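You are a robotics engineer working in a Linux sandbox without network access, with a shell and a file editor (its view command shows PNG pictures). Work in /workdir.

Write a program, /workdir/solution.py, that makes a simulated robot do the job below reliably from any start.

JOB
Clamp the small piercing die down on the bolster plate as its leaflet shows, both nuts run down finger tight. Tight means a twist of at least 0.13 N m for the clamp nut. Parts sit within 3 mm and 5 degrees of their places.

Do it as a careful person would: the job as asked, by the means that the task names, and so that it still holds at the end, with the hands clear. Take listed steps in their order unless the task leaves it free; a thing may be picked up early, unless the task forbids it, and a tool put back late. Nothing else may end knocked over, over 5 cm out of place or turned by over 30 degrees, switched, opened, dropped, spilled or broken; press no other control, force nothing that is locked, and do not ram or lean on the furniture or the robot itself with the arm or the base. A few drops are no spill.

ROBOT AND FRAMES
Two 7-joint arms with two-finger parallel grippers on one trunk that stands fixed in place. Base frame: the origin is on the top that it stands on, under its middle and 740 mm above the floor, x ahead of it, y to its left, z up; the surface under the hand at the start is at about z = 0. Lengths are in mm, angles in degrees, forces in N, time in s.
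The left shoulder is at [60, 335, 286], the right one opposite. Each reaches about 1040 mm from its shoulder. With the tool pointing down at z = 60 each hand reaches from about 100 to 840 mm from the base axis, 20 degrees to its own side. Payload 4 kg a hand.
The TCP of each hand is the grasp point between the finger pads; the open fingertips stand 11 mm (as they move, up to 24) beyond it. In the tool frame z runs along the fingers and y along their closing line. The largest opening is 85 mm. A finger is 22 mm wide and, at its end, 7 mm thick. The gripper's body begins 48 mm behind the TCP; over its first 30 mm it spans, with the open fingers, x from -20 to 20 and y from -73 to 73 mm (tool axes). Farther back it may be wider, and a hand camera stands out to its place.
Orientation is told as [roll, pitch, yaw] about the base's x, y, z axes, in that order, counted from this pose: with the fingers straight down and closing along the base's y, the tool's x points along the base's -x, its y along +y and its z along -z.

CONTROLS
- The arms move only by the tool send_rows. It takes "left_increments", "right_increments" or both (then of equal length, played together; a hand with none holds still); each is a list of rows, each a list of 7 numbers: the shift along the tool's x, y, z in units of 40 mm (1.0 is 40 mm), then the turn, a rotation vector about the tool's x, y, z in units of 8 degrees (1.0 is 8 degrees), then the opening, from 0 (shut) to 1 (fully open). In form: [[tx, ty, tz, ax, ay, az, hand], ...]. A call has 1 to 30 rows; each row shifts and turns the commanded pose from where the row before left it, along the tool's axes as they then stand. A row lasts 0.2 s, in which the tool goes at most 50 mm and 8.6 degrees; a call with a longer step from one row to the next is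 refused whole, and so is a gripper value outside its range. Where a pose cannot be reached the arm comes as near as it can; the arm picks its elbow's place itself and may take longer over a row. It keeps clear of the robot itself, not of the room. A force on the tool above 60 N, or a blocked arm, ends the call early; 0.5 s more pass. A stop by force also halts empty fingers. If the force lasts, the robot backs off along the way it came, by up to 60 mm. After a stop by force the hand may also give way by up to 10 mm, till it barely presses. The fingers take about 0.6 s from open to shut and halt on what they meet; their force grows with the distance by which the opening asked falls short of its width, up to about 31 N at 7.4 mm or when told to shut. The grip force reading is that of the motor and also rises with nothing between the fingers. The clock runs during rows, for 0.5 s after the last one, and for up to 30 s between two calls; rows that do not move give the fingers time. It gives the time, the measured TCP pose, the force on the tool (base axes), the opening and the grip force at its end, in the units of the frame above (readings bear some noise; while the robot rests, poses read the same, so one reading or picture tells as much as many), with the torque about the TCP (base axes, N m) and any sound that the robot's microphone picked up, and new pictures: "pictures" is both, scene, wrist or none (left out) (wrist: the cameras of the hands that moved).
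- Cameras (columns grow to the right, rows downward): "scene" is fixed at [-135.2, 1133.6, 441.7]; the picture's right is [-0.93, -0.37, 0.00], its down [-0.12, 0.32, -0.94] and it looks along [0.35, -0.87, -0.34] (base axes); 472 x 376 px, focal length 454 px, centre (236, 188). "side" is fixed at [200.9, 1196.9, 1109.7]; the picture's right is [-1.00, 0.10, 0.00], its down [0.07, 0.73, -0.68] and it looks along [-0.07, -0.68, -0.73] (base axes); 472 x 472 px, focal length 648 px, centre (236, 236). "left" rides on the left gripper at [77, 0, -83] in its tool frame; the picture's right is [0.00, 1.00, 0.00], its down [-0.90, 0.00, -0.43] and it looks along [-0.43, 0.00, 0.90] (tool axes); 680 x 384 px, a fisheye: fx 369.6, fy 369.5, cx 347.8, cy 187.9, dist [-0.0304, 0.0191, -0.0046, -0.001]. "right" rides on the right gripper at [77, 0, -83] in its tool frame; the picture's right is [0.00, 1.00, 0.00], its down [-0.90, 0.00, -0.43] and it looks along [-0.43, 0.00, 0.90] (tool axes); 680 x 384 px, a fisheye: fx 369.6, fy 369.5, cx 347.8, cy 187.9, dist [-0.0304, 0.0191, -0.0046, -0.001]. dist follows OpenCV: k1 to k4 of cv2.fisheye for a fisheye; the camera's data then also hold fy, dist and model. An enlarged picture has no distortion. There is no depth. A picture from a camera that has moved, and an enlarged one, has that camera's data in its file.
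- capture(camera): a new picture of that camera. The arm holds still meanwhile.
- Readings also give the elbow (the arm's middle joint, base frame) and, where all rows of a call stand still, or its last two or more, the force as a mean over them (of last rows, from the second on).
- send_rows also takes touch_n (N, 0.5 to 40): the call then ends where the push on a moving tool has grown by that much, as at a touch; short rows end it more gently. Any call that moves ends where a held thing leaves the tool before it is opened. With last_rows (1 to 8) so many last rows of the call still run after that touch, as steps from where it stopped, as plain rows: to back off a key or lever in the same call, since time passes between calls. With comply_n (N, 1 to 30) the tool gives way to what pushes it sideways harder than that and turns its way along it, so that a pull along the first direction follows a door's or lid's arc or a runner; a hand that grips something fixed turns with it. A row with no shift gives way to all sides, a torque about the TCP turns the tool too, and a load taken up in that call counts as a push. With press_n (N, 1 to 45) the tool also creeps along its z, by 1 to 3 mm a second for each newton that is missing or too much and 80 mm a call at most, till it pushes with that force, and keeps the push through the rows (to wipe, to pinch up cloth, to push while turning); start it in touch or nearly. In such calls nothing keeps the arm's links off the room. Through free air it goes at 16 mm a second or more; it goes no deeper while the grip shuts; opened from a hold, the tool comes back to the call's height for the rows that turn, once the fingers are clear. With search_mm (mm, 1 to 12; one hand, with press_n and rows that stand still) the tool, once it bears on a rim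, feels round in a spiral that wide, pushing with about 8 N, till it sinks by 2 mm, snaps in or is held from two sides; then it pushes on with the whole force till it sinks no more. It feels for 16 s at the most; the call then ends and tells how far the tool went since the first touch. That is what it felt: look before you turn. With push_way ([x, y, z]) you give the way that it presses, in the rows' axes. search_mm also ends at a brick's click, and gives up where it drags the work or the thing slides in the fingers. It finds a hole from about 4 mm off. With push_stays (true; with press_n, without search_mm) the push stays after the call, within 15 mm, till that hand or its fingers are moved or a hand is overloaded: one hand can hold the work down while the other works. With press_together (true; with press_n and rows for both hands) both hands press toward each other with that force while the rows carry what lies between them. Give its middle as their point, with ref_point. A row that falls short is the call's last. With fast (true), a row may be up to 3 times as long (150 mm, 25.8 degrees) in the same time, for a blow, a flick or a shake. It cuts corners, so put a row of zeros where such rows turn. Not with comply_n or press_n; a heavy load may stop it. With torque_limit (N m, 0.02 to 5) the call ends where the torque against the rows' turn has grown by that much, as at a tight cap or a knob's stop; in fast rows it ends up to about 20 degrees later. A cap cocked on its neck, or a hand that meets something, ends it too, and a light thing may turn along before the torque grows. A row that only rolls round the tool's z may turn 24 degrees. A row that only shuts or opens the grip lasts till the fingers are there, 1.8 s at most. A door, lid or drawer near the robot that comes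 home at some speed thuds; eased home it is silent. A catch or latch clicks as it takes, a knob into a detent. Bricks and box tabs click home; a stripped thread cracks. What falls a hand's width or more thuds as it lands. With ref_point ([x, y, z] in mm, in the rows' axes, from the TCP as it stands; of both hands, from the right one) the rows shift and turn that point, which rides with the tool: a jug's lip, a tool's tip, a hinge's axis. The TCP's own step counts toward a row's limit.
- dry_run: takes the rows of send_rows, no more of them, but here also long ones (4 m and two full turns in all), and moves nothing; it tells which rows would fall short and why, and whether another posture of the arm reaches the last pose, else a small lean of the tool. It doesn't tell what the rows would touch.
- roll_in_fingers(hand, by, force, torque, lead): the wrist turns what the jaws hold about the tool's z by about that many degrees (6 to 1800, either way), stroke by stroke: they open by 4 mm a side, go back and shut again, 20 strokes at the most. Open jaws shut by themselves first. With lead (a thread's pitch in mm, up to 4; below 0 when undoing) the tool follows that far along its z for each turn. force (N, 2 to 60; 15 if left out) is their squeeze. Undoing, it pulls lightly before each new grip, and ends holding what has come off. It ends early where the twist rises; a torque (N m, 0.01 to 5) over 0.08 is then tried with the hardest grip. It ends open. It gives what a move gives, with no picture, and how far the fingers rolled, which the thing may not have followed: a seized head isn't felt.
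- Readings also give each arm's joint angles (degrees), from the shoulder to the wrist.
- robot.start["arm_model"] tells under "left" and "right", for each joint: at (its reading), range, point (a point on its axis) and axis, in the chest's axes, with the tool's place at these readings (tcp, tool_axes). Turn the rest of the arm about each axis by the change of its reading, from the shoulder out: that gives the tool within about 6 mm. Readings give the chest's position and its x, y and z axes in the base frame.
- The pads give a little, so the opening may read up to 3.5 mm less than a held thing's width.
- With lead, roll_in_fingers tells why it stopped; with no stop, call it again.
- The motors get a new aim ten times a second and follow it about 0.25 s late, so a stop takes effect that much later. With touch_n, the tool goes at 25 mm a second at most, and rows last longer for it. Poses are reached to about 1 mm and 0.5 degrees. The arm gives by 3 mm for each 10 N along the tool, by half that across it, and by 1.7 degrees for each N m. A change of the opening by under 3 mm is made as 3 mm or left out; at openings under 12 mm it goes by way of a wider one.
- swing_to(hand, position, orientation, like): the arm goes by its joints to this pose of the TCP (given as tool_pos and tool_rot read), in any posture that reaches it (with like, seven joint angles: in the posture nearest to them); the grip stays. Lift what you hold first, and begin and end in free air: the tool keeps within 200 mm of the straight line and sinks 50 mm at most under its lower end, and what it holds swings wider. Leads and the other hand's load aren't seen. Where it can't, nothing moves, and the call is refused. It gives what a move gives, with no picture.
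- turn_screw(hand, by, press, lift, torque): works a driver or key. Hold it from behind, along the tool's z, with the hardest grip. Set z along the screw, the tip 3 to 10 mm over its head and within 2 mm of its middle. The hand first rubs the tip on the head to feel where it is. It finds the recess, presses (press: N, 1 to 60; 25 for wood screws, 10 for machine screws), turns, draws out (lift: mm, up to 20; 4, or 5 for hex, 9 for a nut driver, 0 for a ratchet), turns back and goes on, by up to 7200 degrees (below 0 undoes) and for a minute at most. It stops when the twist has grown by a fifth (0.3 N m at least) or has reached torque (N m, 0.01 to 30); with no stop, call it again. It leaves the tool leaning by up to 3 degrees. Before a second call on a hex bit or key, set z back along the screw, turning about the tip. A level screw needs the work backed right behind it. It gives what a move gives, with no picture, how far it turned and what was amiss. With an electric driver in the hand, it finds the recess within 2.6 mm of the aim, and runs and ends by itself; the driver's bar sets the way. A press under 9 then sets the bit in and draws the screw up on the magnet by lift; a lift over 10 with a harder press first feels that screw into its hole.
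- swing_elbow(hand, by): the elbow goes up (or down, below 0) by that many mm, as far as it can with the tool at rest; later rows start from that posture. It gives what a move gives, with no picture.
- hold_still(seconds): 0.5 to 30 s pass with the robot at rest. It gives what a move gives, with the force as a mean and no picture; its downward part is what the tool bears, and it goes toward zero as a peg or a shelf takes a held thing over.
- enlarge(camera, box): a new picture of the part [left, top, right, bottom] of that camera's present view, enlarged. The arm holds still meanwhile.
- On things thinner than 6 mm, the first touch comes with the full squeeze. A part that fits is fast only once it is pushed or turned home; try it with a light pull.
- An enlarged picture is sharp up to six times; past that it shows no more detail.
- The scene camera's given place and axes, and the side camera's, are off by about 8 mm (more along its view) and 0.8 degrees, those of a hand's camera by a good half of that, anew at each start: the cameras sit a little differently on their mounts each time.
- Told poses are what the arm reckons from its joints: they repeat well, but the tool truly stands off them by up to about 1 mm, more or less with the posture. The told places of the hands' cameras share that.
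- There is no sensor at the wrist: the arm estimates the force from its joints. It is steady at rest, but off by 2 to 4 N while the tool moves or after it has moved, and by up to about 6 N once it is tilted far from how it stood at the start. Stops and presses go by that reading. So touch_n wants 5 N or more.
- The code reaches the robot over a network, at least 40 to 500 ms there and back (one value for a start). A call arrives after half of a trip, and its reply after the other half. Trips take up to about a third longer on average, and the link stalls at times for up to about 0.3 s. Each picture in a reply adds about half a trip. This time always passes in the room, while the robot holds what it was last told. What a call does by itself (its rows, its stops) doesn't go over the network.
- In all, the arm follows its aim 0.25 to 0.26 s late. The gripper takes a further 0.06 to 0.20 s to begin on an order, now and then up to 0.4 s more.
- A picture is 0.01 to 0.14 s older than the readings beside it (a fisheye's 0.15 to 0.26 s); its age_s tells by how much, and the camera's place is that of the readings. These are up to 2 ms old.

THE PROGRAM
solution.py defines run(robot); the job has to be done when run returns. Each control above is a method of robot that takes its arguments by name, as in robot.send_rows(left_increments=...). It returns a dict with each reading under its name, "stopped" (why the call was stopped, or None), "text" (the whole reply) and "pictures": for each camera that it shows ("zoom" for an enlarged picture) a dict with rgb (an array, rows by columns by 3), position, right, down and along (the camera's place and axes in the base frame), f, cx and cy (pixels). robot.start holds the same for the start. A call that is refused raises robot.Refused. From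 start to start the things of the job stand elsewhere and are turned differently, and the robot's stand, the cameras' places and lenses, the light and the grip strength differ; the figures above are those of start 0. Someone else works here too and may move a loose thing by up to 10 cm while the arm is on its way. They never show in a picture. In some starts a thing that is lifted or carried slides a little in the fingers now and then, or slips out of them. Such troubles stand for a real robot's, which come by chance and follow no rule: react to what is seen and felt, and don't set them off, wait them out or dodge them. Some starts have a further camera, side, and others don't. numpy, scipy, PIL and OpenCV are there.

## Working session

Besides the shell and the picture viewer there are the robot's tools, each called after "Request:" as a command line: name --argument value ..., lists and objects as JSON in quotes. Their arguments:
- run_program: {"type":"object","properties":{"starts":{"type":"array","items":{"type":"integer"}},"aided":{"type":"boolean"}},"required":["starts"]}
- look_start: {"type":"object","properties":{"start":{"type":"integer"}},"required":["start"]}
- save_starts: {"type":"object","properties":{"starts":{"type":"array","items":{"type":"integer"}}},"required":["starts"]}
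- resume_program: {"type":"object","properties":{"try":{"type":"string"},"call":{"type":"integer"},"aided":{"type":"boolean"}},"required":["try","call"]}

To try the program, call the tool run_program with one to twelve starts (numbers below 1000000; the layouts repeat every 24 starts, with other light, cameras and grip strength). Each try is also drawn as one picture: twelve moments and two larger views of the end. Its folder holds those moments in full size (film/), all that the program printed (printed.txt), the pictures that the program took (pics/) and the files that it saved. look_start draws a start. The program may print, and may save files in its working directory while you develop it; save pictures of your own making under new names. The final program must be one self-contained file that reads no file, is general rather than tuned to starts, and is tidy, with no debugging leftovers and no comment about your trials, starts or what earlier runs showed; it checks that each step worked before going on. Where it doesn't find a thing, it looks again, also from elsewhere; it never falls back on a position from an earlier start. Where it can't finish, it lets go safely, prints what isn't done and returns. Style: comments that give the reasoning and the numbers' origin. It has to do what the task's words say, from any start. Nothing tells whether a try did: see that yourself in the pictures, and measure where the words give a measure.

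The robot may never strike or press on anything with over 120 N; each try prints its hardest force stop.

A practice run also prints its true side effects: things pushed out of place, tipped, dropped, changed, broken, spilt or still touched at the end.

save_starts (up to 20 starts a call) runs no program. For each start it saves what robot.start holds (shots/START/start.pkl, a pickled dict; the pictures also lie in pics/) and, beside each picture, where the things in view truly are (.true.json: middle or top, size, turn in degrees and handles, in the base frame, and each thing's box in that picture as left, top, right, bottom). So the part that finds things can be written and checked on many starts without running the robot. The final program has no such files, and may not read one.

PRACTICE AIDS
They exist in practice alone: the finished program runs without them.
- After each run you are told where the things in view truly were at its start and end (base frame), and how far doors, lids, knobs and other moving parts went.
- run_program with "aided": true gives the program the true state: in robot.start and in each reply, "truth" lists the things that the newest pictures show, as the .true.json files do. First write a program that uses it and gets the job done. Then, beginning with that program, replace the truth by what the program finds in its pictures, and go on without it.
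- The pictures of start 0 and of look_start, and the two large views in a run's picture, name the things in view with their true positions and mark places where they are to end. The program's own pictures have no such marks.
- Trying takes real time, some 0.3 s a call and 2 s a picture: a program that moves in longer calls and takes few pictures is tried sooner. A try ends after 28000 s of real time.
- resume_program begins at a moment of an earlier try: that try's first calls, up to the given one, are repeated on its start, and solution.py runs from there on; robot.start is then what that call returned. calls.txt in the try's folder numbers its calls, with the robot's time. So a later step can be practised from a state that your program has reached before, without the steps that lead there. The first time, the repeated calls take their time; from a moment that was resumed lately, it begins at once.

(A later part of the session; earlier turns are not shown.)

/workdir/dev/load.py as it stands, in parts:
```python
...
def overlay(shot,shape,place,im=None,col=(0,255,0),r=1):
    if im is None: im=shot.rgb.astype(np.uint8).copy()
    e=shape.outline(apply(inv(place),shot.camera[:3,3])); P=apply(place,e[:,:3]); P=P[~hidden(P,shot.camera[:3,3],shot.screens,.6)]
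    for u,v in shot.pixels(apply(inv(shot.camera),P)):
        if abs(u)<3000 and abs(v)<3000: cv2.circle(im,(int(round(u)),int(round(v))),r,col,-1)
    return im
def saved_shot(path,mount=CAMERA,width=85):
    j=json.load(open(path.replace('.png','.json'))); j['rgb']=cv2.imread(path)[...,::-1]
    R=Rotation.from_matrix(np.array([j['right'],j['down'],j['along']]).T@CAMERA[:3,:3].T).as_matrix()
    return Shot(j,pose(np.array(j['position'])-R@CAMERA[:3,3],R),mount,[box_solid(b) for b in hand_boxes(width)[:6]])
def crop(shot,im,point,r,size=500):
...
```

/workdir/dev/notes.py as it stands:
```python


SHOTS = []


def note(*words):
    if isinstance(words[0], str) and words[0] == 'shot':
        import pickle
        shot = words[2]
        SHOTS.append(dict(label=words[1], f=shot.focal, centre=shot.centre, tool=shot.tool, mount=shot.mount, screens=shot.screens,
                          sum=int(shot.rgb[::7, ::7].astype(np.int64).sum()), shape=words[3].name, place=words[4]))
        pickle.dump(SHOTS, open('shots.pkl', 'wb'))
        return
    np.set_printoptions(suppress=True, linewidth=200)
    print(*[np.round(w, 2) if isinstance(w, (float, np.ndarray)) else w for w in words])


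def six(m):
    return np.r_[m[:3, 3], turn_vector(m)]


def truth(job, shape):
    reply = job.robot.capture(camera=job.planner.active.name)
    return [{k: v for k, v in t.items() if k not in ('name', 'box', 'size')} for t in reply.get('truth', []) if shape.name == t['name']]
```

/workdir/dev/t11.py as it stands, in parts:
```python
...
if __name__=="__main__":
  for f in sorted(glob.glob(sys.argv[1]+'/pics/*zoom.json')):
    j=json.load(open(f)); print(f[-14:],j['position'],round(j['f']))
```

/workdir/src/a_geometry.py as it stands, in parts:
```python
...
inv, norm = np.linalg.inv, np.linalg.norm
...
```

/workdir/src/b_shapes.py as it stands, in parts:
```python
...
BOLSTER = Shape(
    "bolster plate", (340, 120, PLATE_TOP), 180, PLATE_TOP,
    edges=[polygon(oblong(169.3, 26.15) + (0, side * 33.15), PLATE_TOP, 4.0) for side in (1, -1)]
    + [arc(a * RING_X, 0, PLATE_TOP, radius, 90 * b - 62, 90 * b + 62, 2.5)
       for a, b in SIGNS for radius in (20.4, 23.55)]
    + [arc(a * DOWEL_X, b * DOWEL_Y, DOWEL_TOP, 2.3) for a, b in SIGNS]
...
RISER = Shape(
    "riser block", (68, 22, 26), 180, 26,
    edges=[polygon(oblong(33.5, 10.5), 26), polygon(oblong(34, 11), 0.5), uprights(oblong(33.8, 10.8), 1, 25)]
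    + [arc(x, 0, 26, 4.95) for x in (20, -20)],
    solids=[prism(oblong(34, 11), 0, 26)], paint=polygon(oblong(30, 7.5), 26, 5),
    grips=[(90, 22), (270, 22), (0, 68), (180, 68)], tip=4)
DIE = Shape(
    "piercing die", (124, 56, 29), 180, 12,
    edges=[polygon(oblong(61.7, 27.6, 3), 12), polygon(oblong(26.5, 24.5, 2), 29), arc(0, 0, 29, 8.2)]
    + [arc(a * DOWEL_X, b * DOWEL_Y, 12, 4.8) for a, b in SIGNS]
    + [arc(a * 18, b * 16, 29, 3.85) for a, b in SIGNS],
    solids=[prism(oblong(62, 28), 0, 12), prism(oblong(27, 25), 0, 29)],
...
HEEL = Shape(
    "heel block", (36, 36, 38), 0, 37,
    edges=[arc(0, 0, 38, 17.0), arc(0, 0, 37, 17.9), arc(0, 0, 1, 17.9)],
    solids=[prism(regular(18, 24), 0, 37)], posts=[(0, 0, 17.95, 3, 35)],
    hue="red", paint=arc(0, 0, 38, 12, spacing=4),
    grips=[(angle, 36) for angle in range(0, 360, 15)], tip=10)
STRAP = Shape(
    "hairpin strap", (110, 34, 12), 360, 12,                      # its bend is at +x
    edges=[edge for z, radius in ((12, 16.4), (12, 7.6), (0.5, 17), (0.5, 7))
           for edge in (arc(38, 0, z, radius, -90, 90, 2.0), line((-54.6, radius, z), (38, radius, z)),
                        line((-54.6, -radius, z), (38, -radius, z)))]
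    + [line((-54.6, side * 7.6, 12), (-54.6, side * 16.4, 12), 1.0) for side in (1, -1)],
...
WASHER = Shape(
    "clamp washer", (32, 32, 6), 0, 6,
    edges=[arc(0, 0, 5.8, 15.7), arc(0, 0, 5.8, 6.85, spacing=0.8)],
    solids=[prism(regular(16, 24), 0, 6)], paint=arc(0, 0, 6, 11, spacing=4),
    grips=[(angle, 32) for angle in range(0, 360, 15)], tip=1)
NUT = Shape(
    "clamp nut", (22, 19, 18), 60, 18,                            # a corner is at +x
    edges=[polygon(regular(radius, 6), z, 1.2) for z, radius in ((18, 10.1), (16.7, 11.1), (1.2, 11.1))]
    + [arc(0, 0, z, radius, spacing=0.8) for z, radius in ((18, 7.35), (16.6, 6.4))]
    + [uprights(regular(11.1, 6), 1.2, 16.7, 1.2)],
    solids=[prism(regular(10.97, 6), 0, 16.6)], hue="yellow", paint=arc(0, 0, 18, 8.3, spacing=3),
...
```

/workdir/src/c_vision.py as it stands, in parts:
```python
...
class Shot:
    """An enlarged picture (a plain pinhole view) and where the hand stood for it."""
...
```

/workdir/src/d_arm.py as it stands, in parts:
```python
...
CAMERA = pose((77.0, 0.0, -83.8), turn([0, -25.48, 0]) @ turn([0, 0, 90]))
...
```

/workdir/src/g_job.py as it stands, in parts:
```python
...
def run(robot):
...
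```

```bash
cd /workdir && cat >> dev/load.py <<'EOF'
SHAPES={s.name:s for s in (BOLSTER,RISER,DIE,HEEL,STRAP,WASHER,NUT)}
def run_shots(run,label=None,shape=None):
    """[(meta, Shot)] of a dev run."""
    d=f'/workdir/runs/{run}'; metas=pickle.load(open(d+'/shots.pkl','rb')); files=sorted(glob.glob(d+'/pics/*zoom.json')); js=[json.load(open(f)) for f in files]; out=[]; k=0
    for m in metas:
        if (label and m['label'] not in label) or (shape and shape not in m['shape']): continue
        for f,j in zip(files,js):
            if abs(j['f']-m['f'])<0.2 and norm(np.array(j['position'])-(m['tool']@CAMERA)[:3,3])<3:
                rgb=cv2.imread(f.replace('.json','.png'))[...,::-1]
                if int(rgb[::7,::7].astype(np.int64).sum())==m['sum']:
                    s=Shot(dict(rgb=rgb,f=m['f'],cx=m['centre'][0]+.5,cy=m['centre'][1]+.5),m['tool'],m['mount'],[]); s.screens=m['screens']
                    m=dict(m,file=f.replace('.json','.png'),shape=SHAPES[m['shape']]); out.append((m,s)); break
    return out
def sheet(ims,cols,out,w=480):
    ims=[cv2.resize(i,(w,int(w*i.shape[0]/i.shape[1])),interpolation=cv2.INTER_AREA) for i in ims]; h=max(i.shape[0] for i in ims)
    S=np.zeros((h*((len(ims)-1)//cols+1),w*cols,3),np.uint8)
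    for k,i in enumerate(ims): S[h*(k//cols):h*(k//cols)+i.shape[0],w*(k%cols):w*(k%cols+1)]=i
    cv2.imwrite(out,S[...,::-1])
EOF
for s in 2 3 16; do echo == $s; grep -v "^  at" runs/025_start$s/printed.txt | awk '/PLAN hairpin/{p=1} /PLAN clamp washer/{p=0} p' | cut -c1-170; done; ls runs/025_start2/pics | head -8
```

```text
== 2
PLAN hairpin strap right transfer 0.7 34 0 0 0.0 [ 476.71 -127.97   -0.  ]
spot hairpin strap [0.89, 0.65] [0.85, 0.7]
PLAN hairpin strap right transfer 0.7 34 0 0 0.0 [ 476.25 -129.16   -0.  ]
 down None [-0.01 -0.34 -0.55  0.   -0.1  -0.15] [-1.   0.9  0.5]
 grip 34.0 34 [-0.42  0.23  0.15  0.   -0.    0.35] [ 0.2 -0.3  1.1]
 held 0.65 [-0.81  0.03 -0.35 -0.   -0.    0.21]
 in hand [0.84, 0.66, 0.53, 0.41, 0.29] [ 0.83 -0.24  1.64 -0.07 -1.34  0.03] 34.0
 plate 0.91 [ 0.89 -0.32 -0.47] [-0.05  0.03  0.01]
 put True 1.95 [ 0.29 -0.18  1.95  0.03 -0.26 -0.16] [ 0.   0.1 -1. ]
 check hairpin strap 0.81 [ 0.34  0.01 -0.   -0.   -0.   -0.07]
PLAN hairpin strap left transfer 1.72 34 -10 0 0.0 [117.88 -49.99  -0.  ]
spot hairpin strap [0.89, 0.63] [0.65, 0.5]
 two views 0.73 [119.81 -50.16   2.23  -3.93  -3.07  99.5 ]
PLAN hairpin strap left transfer 1.22 34 -10 0 0.0 [119.81 -50.16   2.23]
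 down None [ 0.52  0.36  0.5  -0.22  0.19  0.16] [-0.3 -0.1 -0.3]
 grip 34.4 34 [-0.79  0.3   0.    0.12 -0.04 -0.22] [ 0.8  0.2 -0.9]
 held 0.43 [-1.45  0.54 -0.69  0.    0.   -0.05]
Trying again: the hairpin strap does not sit in the fingers as it should.
[117.9 -52.9  29.4] None [{'centre': [118.0, -50.0, 6.0], 'yaw': 100.0, 'tilt': 0, 'foot_top_z': [0.0, 12.0]}, {'centre': [297.0, 272.0, 68.0], 'yaw': 90.0, 'tilt': 0, 'f
spot hairpin strap [0.91, 0.63] [0.66, 0.54]
 two views 0.76 [119.   -49.73   0.85  -1.81  -0.5  100.14]
PLAN hairpin strap left transfer 1.22 34 -10 0 0.0 [118.45 -49.71  -0.  ]
spot hairpin strap [0.87, 0.63] [0.6, 0.53]
 two views 0.7 [120.05 -50.01   1.79  -2.69  -2.23 100.21]
PLAN hairpin strap left transfer 1.22 34 -10 0 0.0 [120.05 -50.01   1.79]
 down None [-0.16 -0.19  0.22  0.05  0.13  0.05] [-0.3  0.2 -0.4]
 grip 34.0 34 [-0.12 -0.09  0.01 -0.15 -0.27  0.07] [-0.9  0.9 -0.6]
 held 0.51 [-0.12  0.33 -1.19  0.    0.    0.16]
 in hand [0.87, 0.7, 0.61, 0.44, 0.45] [-0.63 -0.13  0.75  0.19  0.57  0.02] 34.0
 plate 0.91 [ 0.31  0.11 -0.35] [-0.01 -0.   -0.22]
 put True 2.65 [ 0.09  0.43  2.65 -0.16 -0.21  0.03] [-0.5 -1.  -2.7]
 in hand [0.78, 0.74, 0.36, 0.32, 0.3] [-0.24 -0.04  0.18  0.09  1.35 -0.14] 34.0
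 pushed None 2.02 [ 0.  -1.8  4.1]
 in hand [0.91, 0.85, 0.36, 0.29, 0.4] [-1.11 -0.04  0.43  0.05  0.72 -0.11] 34.0
 plate 0.93 [ 0.2   0.02 -0.33] [ 0.    0.   -0.22]
 put True 2.15 [ 0.81 -1.18  2.15 -0.11  0.05  0.16] [ 0.7  0.5 -0.4]
 in hand [0.72, 0.63, 0.27, 0.3, 0.25] [-0.19 -0.02  0.12  0.01  0.54  0.  ] 34.0
 pushed None 2.1 [0.5 1.  6.9]
 in hand [0.92, 0.87, 0.4, 0.29, 0.38] [-0.07  0.02  0.13  0.02  0.6   0.02] 34.0
 plate 0.91 [ 0.27 -0.11 -0.63] [ 0.02 -0.   -0.23]
 put True 2.54 [-0.33 -0.2   2.54  0.21  0.17  0.36] [ 0.   0.8 -0.9]
 in hand [0.76, 0.71, 0.33, 0.27, 0.24] [-0.11  0.    0.05 -0.01  0.28  0.  ] 34.0
 pushed None 2.41 [-1.   2.3  7.4]
Trying again: the hairpin strap stops 2 mm above its place.
[296.5  71.   90.1] None [{'centre': [296.0, 66.0, 68.0], 'yaw': -90.0, 'tilt': 0, 'foot_top_z': [62.0, 74.0]}, {'centre': [297.0, 272.0, 68.0], 'yaw': 90.0, 'tilt': 0, '
 in hand [0.67, 0.62, 0.43, 0.39, 0.38] [-0.04  0.    0.06  0.03  0.45  0.01] 34.0
 put True 1.72 [ 0.31  0.37  1.72 -0.25  0.1  -0.21] [ 0.   1.  -0.7]
spot hairpin strap [0.91, 0.68] [0.75, 0.6]
PLAN hairpin strap left transfer 0.0 34 0 0 0.0 [217.45 601.47  -0.  ]
spot hairpin strap [0.95, 0.69] [0.69, 0.54]
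 two views 0.84 [218.03 601.02   2.74   0.86   0.47 134.93]
PLAN hairpin strap left transfer 0.0 34 0 0 0.0 [218.03 601.02   2.74]
 down None [-0.06 -0.16 -0.11  0.1  -0.08  0.03] [0.1 0.5 1.1]
 grip 34.0 34 [-0.2  -0.02 -0.21  0.1  -0.08  0.03] [-0.1 -0.2  1.2]
 held 0.73 [ 0.   -0.04 -0.06 -0.    0.   -0.05]
 in hand [0.78, 0.71, 0.72, 0.36, 0.35] [-0.05 -0.08 -1.64  0.02 -0.77 -0.  ] 34.0
 plate 0.82 [ 0.47  0.98 -0.  ] [ 0.04 -0.07 -0.27]
 put True 1.58 [ 0.1   0.1   1.58 -0.08 -0.17  0.09] [ 0.5 -0.4 -3. ]
 check hairpin strap 0.76 [ 0.01  0.12 -0.    0.   -0.    0.36]
== 3
PLAN hairpin strap right transfer 0.2 34 0 0 0.0 [186.07  -0.28  -0.  ]
spot hairpin strap [0.9, 0.72] [0.99, 0.84]
PLAN hairpin strap right transfer 0.2 34 0 0 0.0 [185.71   0.2   -0.  ]
 down None [-0.29 -0.22  0.05 -0.2   0.   -0.26] [-0.3 -0.4  2. ]
 grip 33.8 34 [-0.1  -0.01  0.25  0.1  -0.    0.04] [ 0.6 -0.3  0.2]
 held 0.83 [ 0.14  0.05  1.35 -0.   -0.    0.08]
 in hand [0.87, 0.78, 0.77, 0.45, 0.3] [ 0.16 -0.01  0.28 -0.02 -0.4  -0.01] 33.8
 plate 0.87 [ 0.79 -0.47 -1.18] [0.   0.05 0.04]
 put True 2.68 [ 0.57 -0.49  2.68  0.09 -0.14  0.04] [-1.1 -0.2 -0.7]
 in hand [0.83, 0.66, 0.67, 0.45, 0.25] [ 0.01 -0.02  0.35 -0.06  0.2   0.  ] 33.8
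 pushed None 2.94 [ 0.7 -0.6  5.5]
 in hand [0.84, 0.77, 0.73, 0.38, 0.23] [ 0.08  0.01 -0.42 -0.02 -0.39  0.02] 33.8
 plate 0.85 [ 0.64 -0.31 -0.92] [ 0.03 -0.    0.03]
 put True 2.36 [ 0.68 -0.1   2.36 -0.03 -0.5   0.07] [-0.4  1.  -1.5]
 in hand [0.82, 0.71, 0.65, 0.51, 0.39] [ 0.02 -0.02  0.33 -0.04  0.17  0.02] 33.8
 pushed None 2.69 [-1.6 -1.1  5.3]
 in hand [0.84, 0.77, 0.76, 0.43, 0.22] [-0.    0.02 -0.28 -0.01 -0.26 -0.01] 33.8
 plate 0.87 [ 0.37 -0.54 -1.4 ] [0.01 0.   0.04]
 put True 2.78 [ 2.41 -0.53  2.78  0.02 -0.32 -0.02] [-1.2  0.3 -1. ]
 in hand [0.85, 0.72, 0.72, 0.51, 0.43] [ 0.5  -0.05 -0.22 -0.04 -1.46 -0.  ] 33.8
 pushed None 2.75 [0.  1.4 5.3]
Trying again: the hairpin strap stops 3 mm above its place.
[345.8 273.4  87.4] None [{'centre': [346.0, 272.0, 68.0], 'yaw': 90.0, 'tilt': 0, 'foot_top_z': [62.0, 74.0]}, {'centre': [546.0, -54.0, 6.0], 'yaw': 120.0, 'tilt': 0, '
 in hand [0.69, 0.62, 0.59, 0.22, 0.24] [-0.07 -0.07 -0.34 -0.   -0.89  0.08] 33.8
 put True 1.34 [ 0.82 -0.18  1.34 -0.14 -0.13  0.  ] [-0.9  1.3 -0.8]
spot hairpin strap [0.94, 0.7] [0.9, 0.75]
PLAN hairpin strap right transfer 0.2 34 0 0 0.0 [179.75  60.92   0.  ]
spot hairpin strap [0.92, 0.69] [0.78, 0.66]
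PLAN hairpin strap right transfer 0.2 34 0 0 0.0 [179.86  60.4   -0.  ]
 down None [ 0.04  0.6   1.05 -0.   -0.   -0.07] [-0.3  0.4  0.5]
 grip 33.8 34 [-0.15 -0.4   0.65 -0.2  -0.    0.23] [-0.3 -1.2  1.2]
 held 0.67 [ 0.12 -0.04  0.36  0.    0.    0.31]
 in hand [0.84, 0.71, 0.73, 0.33, 0.31] [ 0.46  0.07  1.   -0.03 -0.61  0.03] 33.8
 plate 0.85 [ 0.43 -0.46 -1.24] [-0.01  0.01  0.03]
 put True 2.47 [ 0.78 -0.51  2.47  0.04 -0.42 -0.  ] [-0.2 -0.9 -2. ]
 in hand [0.85, 0.67, 0.67, 0.48, 0.47] [ 0.52 -0.01 -0.15 -0.04 -1.38 -0.03] 33.8
 pushed None 2.32 [0.3 0.3 4.8]
 in hand [0.89, 0.8, 0.81, 0.57, 0.39] [-0.76 -0.02 -1.15 -0.03  1.86 -0.05] 33.8
 plate 0.87 [ 0.66 -0.45 -0.89] [-0.03  0.04  0.06]
 put True 3.01 [0.47 0.03 3.01 0.04 0.03 0.39] [-0.1 -0.2 -0.9]
 in hand [0.85, 0.7, 0.71, 0.51, 0.5] [-0.01  0.01 -0.2  -0.06  0.22 -0.04] 33.8
 pushed None 2.81 [-0.2 -0.4  6. ]
 in hand [0.86, 0.77, 0.76, 0.52, 0.28] [ 0.08  0.03 -0.33 -0.01 -0.19 -0.04] 33.8
 plate 0.88 [ 0.68 -0.21 -0.9 ] [0.   0.03 0.03]
 put True 2.69 [ 0.85  0.54  2.69 -0.12 -0.01  0.04] [ 0.7 -0.1 -1. ]
 in hand [0.85, 0.72, 0.71, 0.53, 0.36] [-0.09 -0.04  0.45 -0.03  0.52  0.02] 33.8
 pushed None 2.95 [ 0.1 -0.3  5.2]
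Trying again: the hairpin strap stops 3 mm above its place.
[345.2 272.9  89.1] None [{'centre': [346.0, 273.0, 68.0], 'yaw': 90.0, 'tilt': 0, 'foot_top_z': [62.0, 74.0]}, {'centre': [546.0, -54.0, 6.0], 'yaw': 120.0, 'tilt': 0, '
 in hand [0.68, 0.69, 0.7, 0.48, 0.27] [-0.58 -0.13 -3.16  0.04  0.07  0.09] 33.8
 put False -0.98 [ 0.29 -0.19 -0.98 -0.2   0.02  0.28] [ 0.3 -0.1  4.8]
spot hairpin strap [0.94, 0.71] [0.91, 0.76]
PLAN hairpin strap right transfer 0.2 34 0 0 0.0 [180.35  80.63   0.  ]
spot hairpin strap [0.92, 0.71] [0.77, 0.65]
PLAN hairpin strap right transfer 0.2 34 0 0 0.0 [180.48  80.38   0.  ]
 down None [ 0.52 -0.01  0.35  0.1  -0.3   0.1 ] [-0.3 -1.5  0.9]
 grip 33.8 34 [-0.58  0.18  0.05  0.1  -0.3   0.2 ] [ 0.2 -0.5 -0.1]
 held 0.67 [ 0.53 -0.05  0.73  0.    0.    0.06]
 in hand [0.83, 0.77, 0.69, 0.48, 0.29] [ 0.45  0.08  0.91 -0.04 -0.6   0.  ] 33.8
 plate 0.87 [ 0.29 -0.28 -1.21] [0.   0.01 0.03]
 put True 2.72 [ 0.51 -0.65  2.72 -0.01 -0.21  0.06] [ 1.2  0.2 -0.9]
 in hand [0.86, 0.75, 0.68, 0.51, 0.45] [-0.03 -0.03  0.51 -0.05  0.37  0.01] 33.8
 pushed None 3.13 [0.1 0.1 7.1]
 in hand [0.84, 0.78, 0.75, 0.41, 0.23] [ 0.05  0.02 -0.31 -0.01 -0.16  0.02] 33.8
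 plate 0.82 [ 0.31 -0.52 -1.35] [ 0.03 -0.    0.03]
 put False 2.96 [ 1.2   0.25  2.96 -0.06 -0.27  0.08] [ 0.3 -1.1  3.2]
 in hand [0.83, 0.76, 0.69, 0.52, 0.32] [-0.07 -0.02  0.25 -0.03  0.19  0.04] 33.8
 pushed None 3.12 [-0.6 -3.   6.7]
 in hand [0.85, 0.72, 0.72, 0.45, 0.24] [-0.02 -0.   -0.04 -0.02  0.28  0.03] 33.8
 plate 0.86 [ 0.54 -0.28 -0.93] [-0.    0.01  0.04]
 put True 2.76 [ 0.32 -0.29  2.76  0.48 -0.23  0.24] [-0.3 -0.2 -1.3]
 in hand [0.87, 0.68, 0.68, 0.53, 0.46] [ 0.22 -0.01 -0.1  -0.03 -0.54  0.01] 33.8
 pushed None 2.56 [ 0.4 -0.5  5. ]
Trying again: the hairpin strap stops 3 mm above its place.
[345.5 272.7  87.3] None [{'centre': [346.0, 273.0, 68.0], 'yaw': 90.0, 'tilt': 0, 'foot_top_z': [62.0, 74.0]}, {'centre': [546.0, -54.0, 6.0], 'yaw': 120.0, 'tilt': 0, '
 in hand [0.68, 0.63, 0.59, 0.44, 0.24] [ 0.23 -0.07 -0.64  0.01 -1.04  0.05] 33.8
 put True 1.29 [ 0.58  0.04  1.29 -0.05 -0.37 -0.15] [ 0.  -1.1 -1.2]
spot hairpin strap [0.93, 0.71] [0.93, 0.76]
PLAN hairpin strap right transfer 0.2 34 0 0 0.0 [179.59  60.93   0.  ]
spot hairpin strap [0.92, 0.7] [0.75, 0.65]
PLAN hairpin strap right transfer 0.2 34 0 0 0.0 [179.52  60.59   0.  ]
 down None [ 0.38 -0.32 -0.15  0.   -0.3   0.08] [-0.3 -0.8  1.9]
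 grip 33.8 34 [-0.62  0.09 -0.35 -0.    0.1   0.08] [-0.2 -0.1  0.7]
 held 0.65 [ 0.59 -0.05 -0.77  0.   -0.    0.07]
Trying again: the hairpin strap has slipped out of the fingers.
[179.2  60.1  92.7] stopped in row 4 (right hand): the held thing left the tool; the commanded pose is now the measured one [{'centre': [180.0, 60.0, 6.0], 'yaw': 0.0, 't
spot hairpin strap [0.93, 0.7] [0.91, 0.74]
PLAN hairpin strap right transfer 0.2 34 0 0 0.0 [179.08  60.87   0.  ]
spot hairpin strap [0.91, 0.7] [0.77, 0.67]
PLAN hairpin strap right transfer 0.2 34 0 0 0.0 [179.33  60.51   0.  ]
 down None [ 0.77  0.22  0.05 -0.2   0.2  -0.15] [0.2 0.  0.7]
 grip 33.8 34 [ 0.17  0.11 -0.35 -0.2  -0.3  -0.15] [ 0.1 -0.8  1. ]
 held 0.66 [ 0.13 -0.03  0.8   0.    0.   -0.15]
 in hand [0.83, 0.71, 0.72, 0.39, 0.24] [ 0.33  0.05  0.87 -0.01 -0.28  0.  ] 33.8
 plate 0.84 [ 0.38 -0.27 -1.2 ] [0.02 0.01 0.03]
 put True 3.03 [ 0.73 -0.32  3.03 -0.11  0.    0.11] [-0.7 -0.7 -0.7]
 in hand [0.86, 0.77, 0.69, 0.52, 0.44] [-0.02 -0.01  0.39 -0.03  0.32  0.05] 33.8
 pushed None 3.33 [-0.6 -2.3  6.8]
 in hand [0.86, 0.74, 0.73, 0.42, 0.23] [ 0.    0.01 -0.09 -0.01  0.07  0.03] 33.8
 plate 0.84 [ 0.27 -0.23 -1.38] [0.02 0.01 0.04]
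 put True 3.32 [ 0.25 -0.48  3.32 -0.05 -0.   -0.13] [-0.1 -0.2 -1.9]
 in hand [0.84, 0.78, 0.7, 0.5, 0.46] [ 0.08 -0.03  0.02 -0.05 -0.13  0.02] 33.8
 pushed None 3.24 [0.9 0.  4.6]
 in hand [0.86, 0.78, 0.73, 0.42, 0.22] [-0.06  0.02 -0.11 -0.01  0.15  0.03] 33.8
 plate 0.85 [ 0.83 -0.58 -1.13] [0.02 0.05 0.05]
 put True 2.98 [ 0.6  -0.83  2.98 -0.15 -0.19 -0.08] [ 0.  -0.9 -0.2]
 in hand [0.82, 0.73, 0.64, 0.45, 0.41] [ 0.24 -0.03 -0.07 -0.02 -0.63  0.03] 33.8
 pushed None 2.81 [ 0.  -2.3  7.1]
Trying again: the hairpin strap stops 3 mm above its place.
[346.4 272.3  87.9] None [{'centre': [347.0, 272.0, 68.0], 'yaw': 90.0, 'tilt': 0, 'foot_top_z': [62.0, 74.0]}, {'centre': [546.0, -54.0, 6.0], 'yaw': 120.0, 'tilt': 0, '
 in hand [0.7, 0.66, 0.61, 0.43, 0.25] [ 0.   -0.09 -0.91  0.03 -0.76  0.07] 33.8
 put True 0.79 [ 1.24  0.05  0.79 -0.21 -0.86 -0.12] [-0.3  0.2 -1.6]
spot hairpin strap [0.93, 0.7] [0.9, 0.72]
PLAN hairpin strap right transfer 0.2 34 0 0 0.0 [180.47  80.7   -0.  ]
spot hairpin strap [0.93, 0.71] [0.78, 0.64]
PLAN hairpin strap right transfer 0.2 34 0 0 0.0 [180.47  80.29  -0.  ]
 down None [ 0.33  0.69  0.15 -0.   -0.    0.15] [0.3 0.2 2.1]
 grip 0.0 34 [ 0.23  0.09  0.25 -0.   -0.    0.15] [-0.4 -0.4  0.4]
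Trying again: the fingers shut to 0 mm at the hairpin strap.
[180.7  80.2  25.3] None [{'centre': [186.0, 166.0, 6.0], 'yaw': -11.0, 'tilt': 0, 'foot_top_z': [0.0, 12.0]}, {'centre': [546.0, -54.0, 6.0], 'yaw': 120.0, 'tilt': 0, 'f
spot hairpin strap [0.11, 0.11] []
stock hairpin strap 2.03 [183.91 166.68  -0.  ] -10.75
PLAN hairpin strap right transfer 0.2 34 0 0 0.0 [545.81 -52.28   0.  ]
spot hairpin strap [0.95, 0.69] [0.83, 0.71]
PLAN hairpin strap right transfer 0.2 34 0 0 0.0 [545.59 -53.87   0.  ]
 down None [ 0.11 -0.04  0.65  0.1  -0.2  -0.4 ] [-0.5 -1.   1.8]
 grip 33.8 34 [ 0.09  0.18  0.45  0.1  -0.1  -0.  ] [0.8 1.4 1.1]
 held 0.79 [-0.2   0.13  0.09 -0.   -0.    0.09]
 in hand [0.81, 0.74, 0.72, 0.48, 0.34] [ 0.41 -0.1   1.2  -0.02 -0.4  -0.01] 33.8
 plate 0.8 [ 0.39 -0.58 -0.84] [0.01 0.01 0.01]
 put True 2.19 [ 0.04 -0.15  2.19  0.01 -0.01 -0.36] [ 0.2 -1.5 -0.7]
 in hand [0.84, 0.74, 0.6, 0.47, 0.43] [ 0.13 -0.02  0.42 -0.01 -0.1  -0.02] 33.8
 pushed None 2.42 [1.8 0.9 4.4]
 in hand [0.84, 0.76, 0.74, 0.41, 0.24] [ 0.05  0.01 -0.25 -0.02 -0.28 -0.  ] 33.8
 plate 0.85 [ 0.52 -0.27 -0.77] [-0.    0.02  0.04]
 put False 2.3 [ 1.41 -0.68  2.29 -0.13 -0.4   0.29] [-0.2 -1.3  5.9]
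 in hand [0.84, 0.75, 0.66, 0.47, 0.44] [ 0.08 -0.03  0.18 -0.05 -0.17  0.03] 33.8
 pushed None 2.47 [ 0.1 -0.4  5.7]
 in hand [0.83, 0.8, 0.75, 0.45, 0.23] [ 0.05  0.02 -0.41 -0.01 -0.57 -0.02] 33.8
 plate 0.89 [ 0.49 -0.46 -0.79] [-0.01  0.01  0.03]
 put True 1.99 [ 1.24 -1.34  1.99  0.01 -0.65  0.11] [-0.5 -0.3 -0.5]
 check hairpin strap 0.81 [ 0.93 -1.19 -0.   -0.   -0.    0.7 ]
PLAN hairpin strap right transfer 0.0 34 0 0 0.0 [183.91 166.68  -0.  ]
spot hairpin strap [0.92, 0.68] [0.82, 0.66]
PLAN hairpin strap right transfer 0.0 34 0 0 0.0 [184.06 166.35   0.  ]
 down None [-0.27 -0.1   0.05  0.2   0.    0.06] [-0.9  1.   1.3]
 grip 33.8 34 [-0.03  0.06  0.05  0.1   0.    0.06] [-0.7 -0.8  1.9]
 held 0.79 [ 1.11 -0.15 -0.57  0.    0.    0.01]
 in hand [0.95, 0.87, 0.74, 0.52, 0.38] [-0.98  0.11  1.46  0.04  1.55 -0.03] 33.8
 plate 0.8 [ 0.05 -0.07 -0.58] [ 0.03 -0.   -0.03]
 put True 1.47 [0.28 0.56 1.47 0.01 0.51 0.3 ] [ 0.5 -0.4 -1. ]
 check hairpin strap 0.83 [0.47 0.25 0.   0.   0.   0.5 ]
== 16
PLAN hairpin strap right transfer 0.5 34 0 0 0.0 [151.59  54.08  -0.  ]
spot hairpin strap [0.91, 0.68] [0.75, 0.61]
PLAN hairpin strap right transfer 0.0 34 0 0 0.0 [151.65  54.9   -0.  ]
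 down None [-0.63  0.15 -0.35  0.1   0.    0.36] [ 0.3 -0.6  0.3]
 grip 33.9 34 [-0.68 -0.05 -0.55 -0.3   0.1   0.16] [-1.3 -2.1 -0.3]
 held 0.6 [-0.06 -0.11  0.01  0.   -0.   -0.01]
 in hand [0.77, 0.7, 0.49, 0.34, 0.35] [ 0.47  0.2   0.98 -0.06 -0.79  0.01] 33.9
 plate 0.78 [ 0.05 -0.04 -0.03] [-0.08 -0.03  0.  ]
 put True 0.77 [ 0.8  -0.23  0.77 -0.08 -0.28 -0.3 ] [ 0.7 -0.5 -1.9]
 check hairpin strap 0.78 [ 0.92 -0.42 -0.   -0.   -0.   -0.25]
PLAN hairpin strap right transfer 0.0 34 0 0 0.0 [ 348.86 -113.46   -0.  ]
spot hairpin strap [0.92, 0.68] [0.98, 0.76]
PLAN hairpin strap right transfer 0.0 34 0 0 0.0 [ 349.04 -113.64   -0.  ]
 down None [ 0.06 -0.64  0.35 -0.1  -0.1   0.19] [ 0.3 -0.8  0.4]
 grip 33.9 34 [ 0.06 -0.13 -0.05 -0.1  -0.2   0.29] [ 0.3 -0.4 -0.1]
 held 0.89 [-0.33  0.03 -0.21  0.    0.    0.17]
 in hand [0.93, 0.89, 0.51, 0.44, 0.35] [-1.04 -0.01  1.91  0.01  1.58  0.01] 33.9
 plate 0.94 [ 0.3   0.01 -0.49] [ 0.03 -0.02 -0.07]
 put True 2.23 [ 0.09  0.11  2.23 -0.05  0.46 -0.04] [ 0.8 -0.6 -2. ]
 in hand [0.82, 0.78, 0.56, 0.45, 0.36] [-0.25  0.    0.28 -0.    1.03 -0.11] 33.9
 pushed None 2.29 [ 0.7 -0.4  5.1]
 in hand [0.92, 0.88, 0.68, 0.51, 0.33] [-0.01 -0.    0.04 -0.02  0.82 -0.11] 33.9
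 plate 0.85 [ 0.07  0.24 -0.09] [ 0.01 -0.   -0.04]
 put True 1.82 [-1.13  0.01  1.82  0.14  0.63  0.13] [ 0.2 -0.6 -1.7]
 check hairpin strap 0.76 [-0.13  0.11  0.    0.   -0.    0.04]
000_left.json
000_left.png
000_right.json
000_right.png
000_scene.json
000_scene.png
000_side.json
000_side.png
```

```bash
cd /workdir && cat > dev/t15.py <<'EOF'
exec(open('dev/load.py').read())
S=run_shots('025_start3',('hold','held'),'strap'); print(len(S),[m['label'] for m,s in S])
S2=run_shots('025_start2',('hold','held'),'strap')
ims=[]
for m,s in (S[0],S[1],S2[0],S2[4]):
    print(m['file'],s.rgb.shape)
    ims.append(overlay(s,STRAP,m['place']))
sheet(ims,2,'v1.png',900)
EOF
python3 dev/t15.py
```

```text
41 ['held', 'hold', 'hold', 'hold', 'hold', 'hold', 'hold', 'hold', 'held', 'hold', 'hold', 'hold', 'hold', 'hold', 'hold', 'hold', 'held', 'hold', 'hold', 'hold', 'hold', 'hold', 'hold', 'hold', 'held', 'held', 'hold', 'hold', 'hold', 'hold', 'hold', 'hold', 'hold', 'held', 'hold', 'hold', 'hold', 'hold', 'hold', 'held', 'hold']
/workdir/runs/025_start3/pics/230_zoom.png (680, 680, 3)
/workdir/runs/025_start3/pics/234_zoom.png (680, 680, 3)
/workdir/runs/025_start2/pics/225_zoom.png (680, 680, 3)
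/workdir/runs/025_start2/pics/286_zoom.png (680, 680, 3)
```

View /workdir/v1.png

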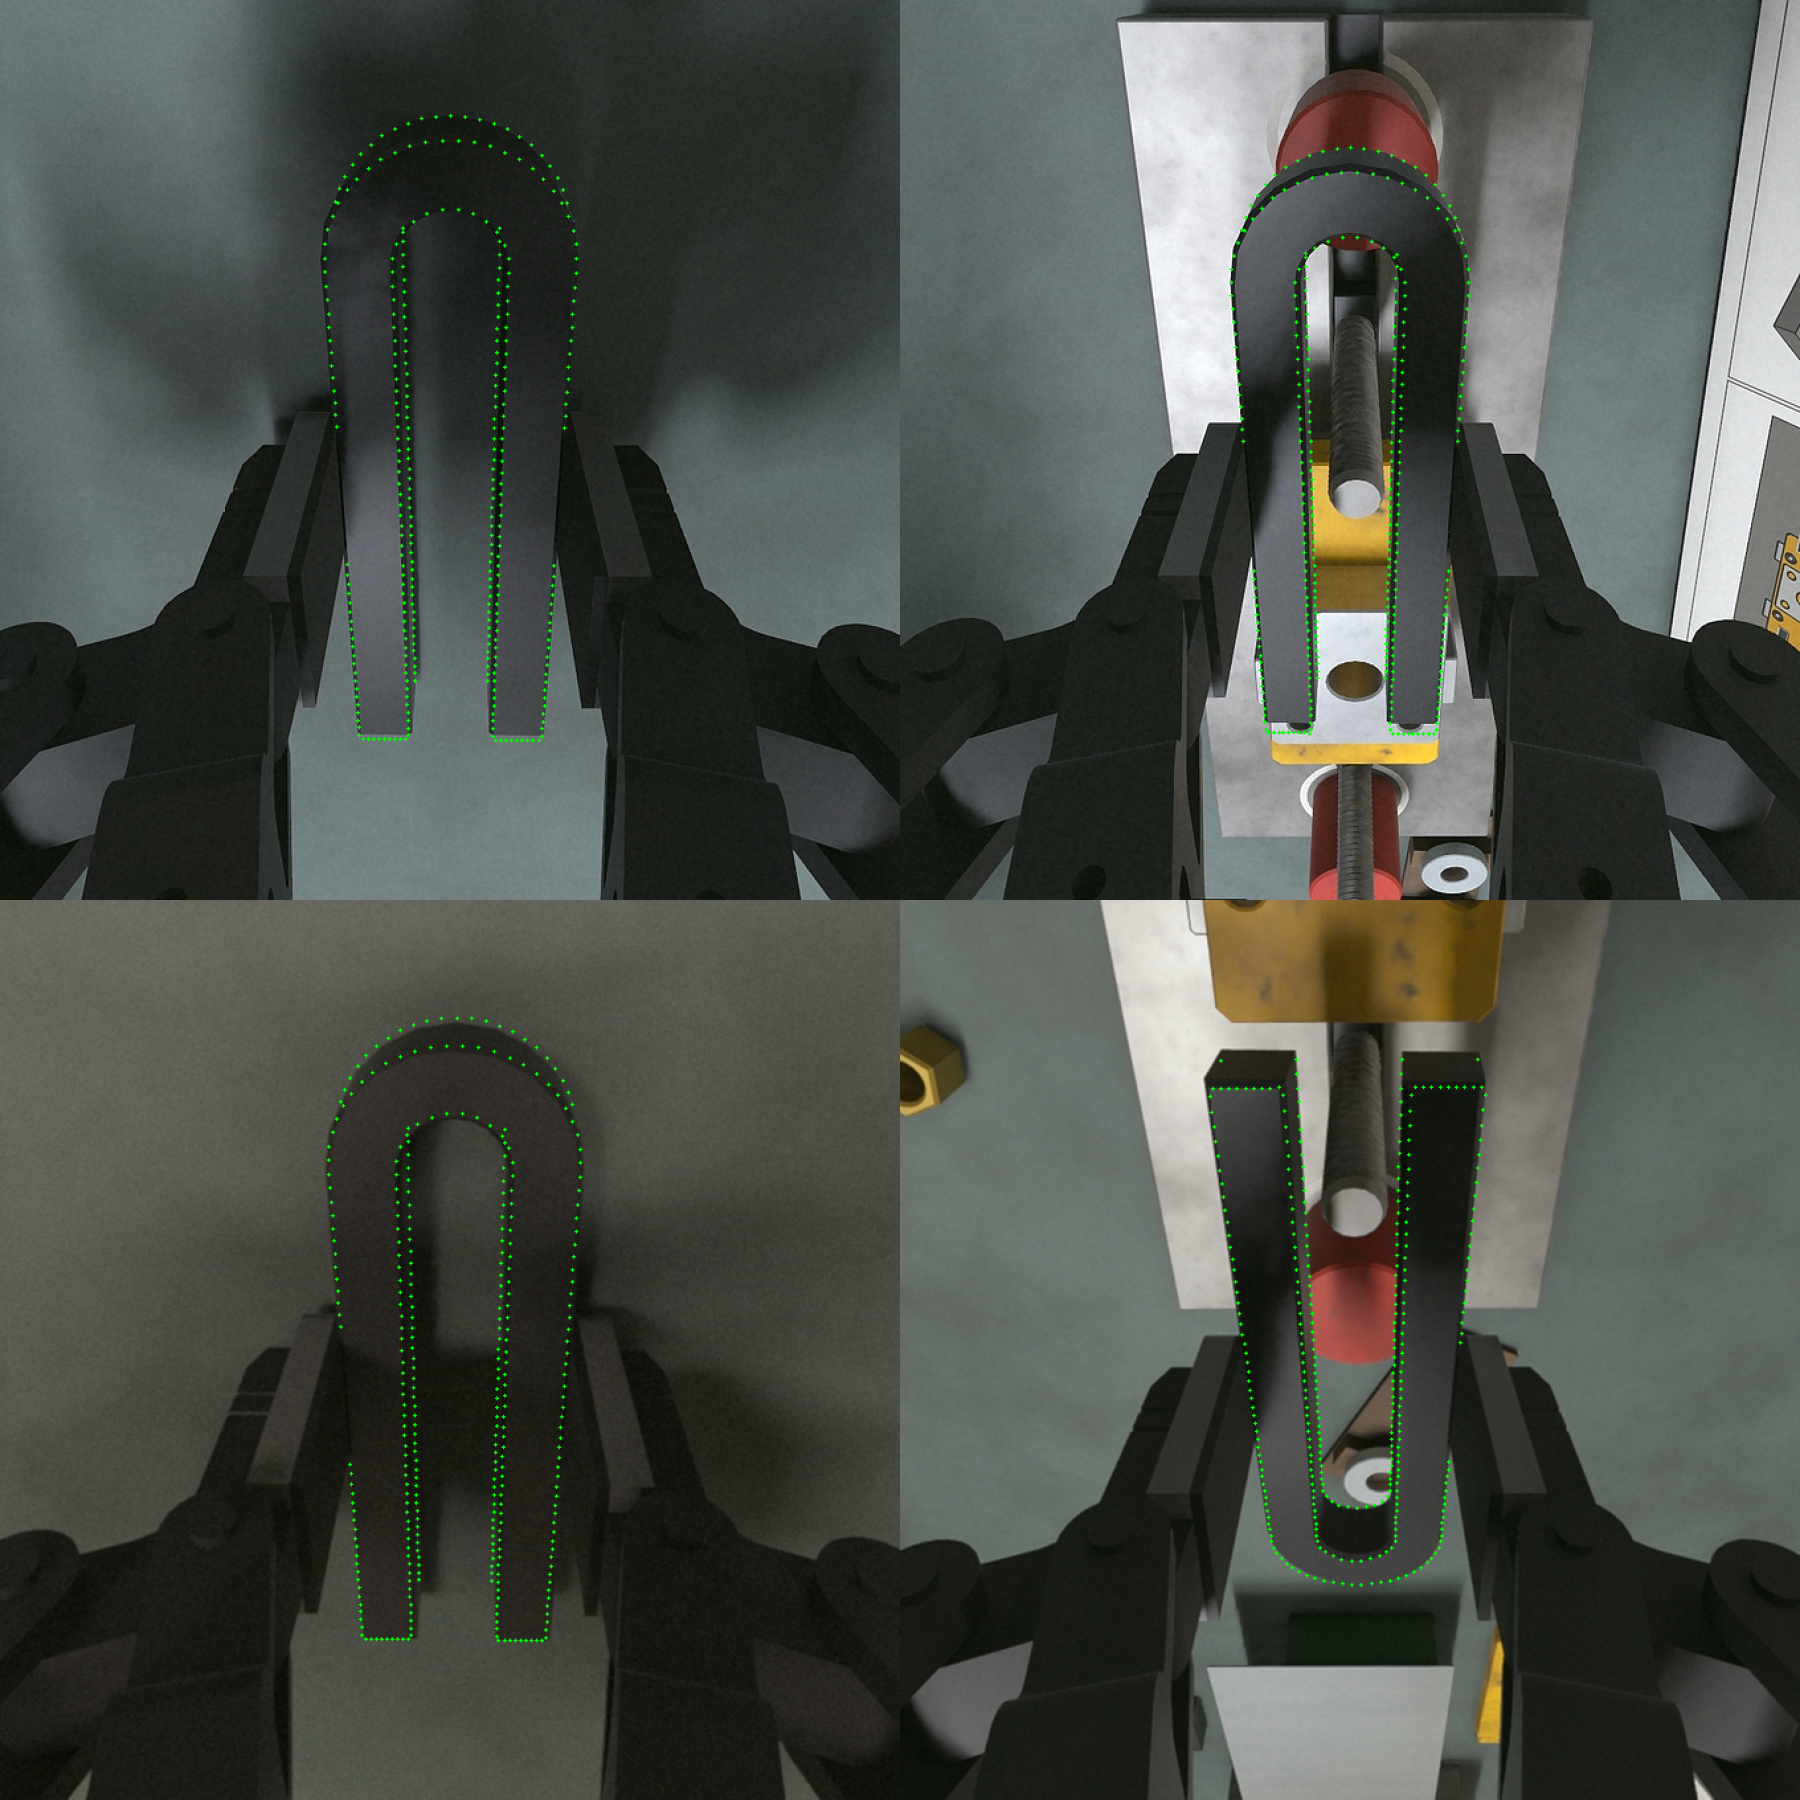

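```bash
cd /workdir && python3 - <<'EOF'
import cv2,numpy as np
def c(f,x0,y0,x1,y1):
    im=cv2.imread(f)[y0:y1,x0:x1].astype(np.float32)/255
    return cv2.resize((np.clip(im*2,0,1)**0.6*255).astype(np.uint8),None,fx=900/(x1-x0),fy=900/(x1-x0),interpolation=cv2.INTER_CUBIC)
a=c('runs/025_start3/pics/234_zoom.png',235,95,455,260); b=c('runs/025_start2/pics/286_zoom.png',220,100,460,280)
d=c('runs/025_start2/pics/286_zoom.png',260,400,440,535); e=c('runs/025_start3/pics/230_zoom.png',255,440,435,575)
cv2.imwrite('v1.png',np.vstack([np.hstack([a,b]),np.hstack([d,e])]))
EOF
```

```text
(no output)
```

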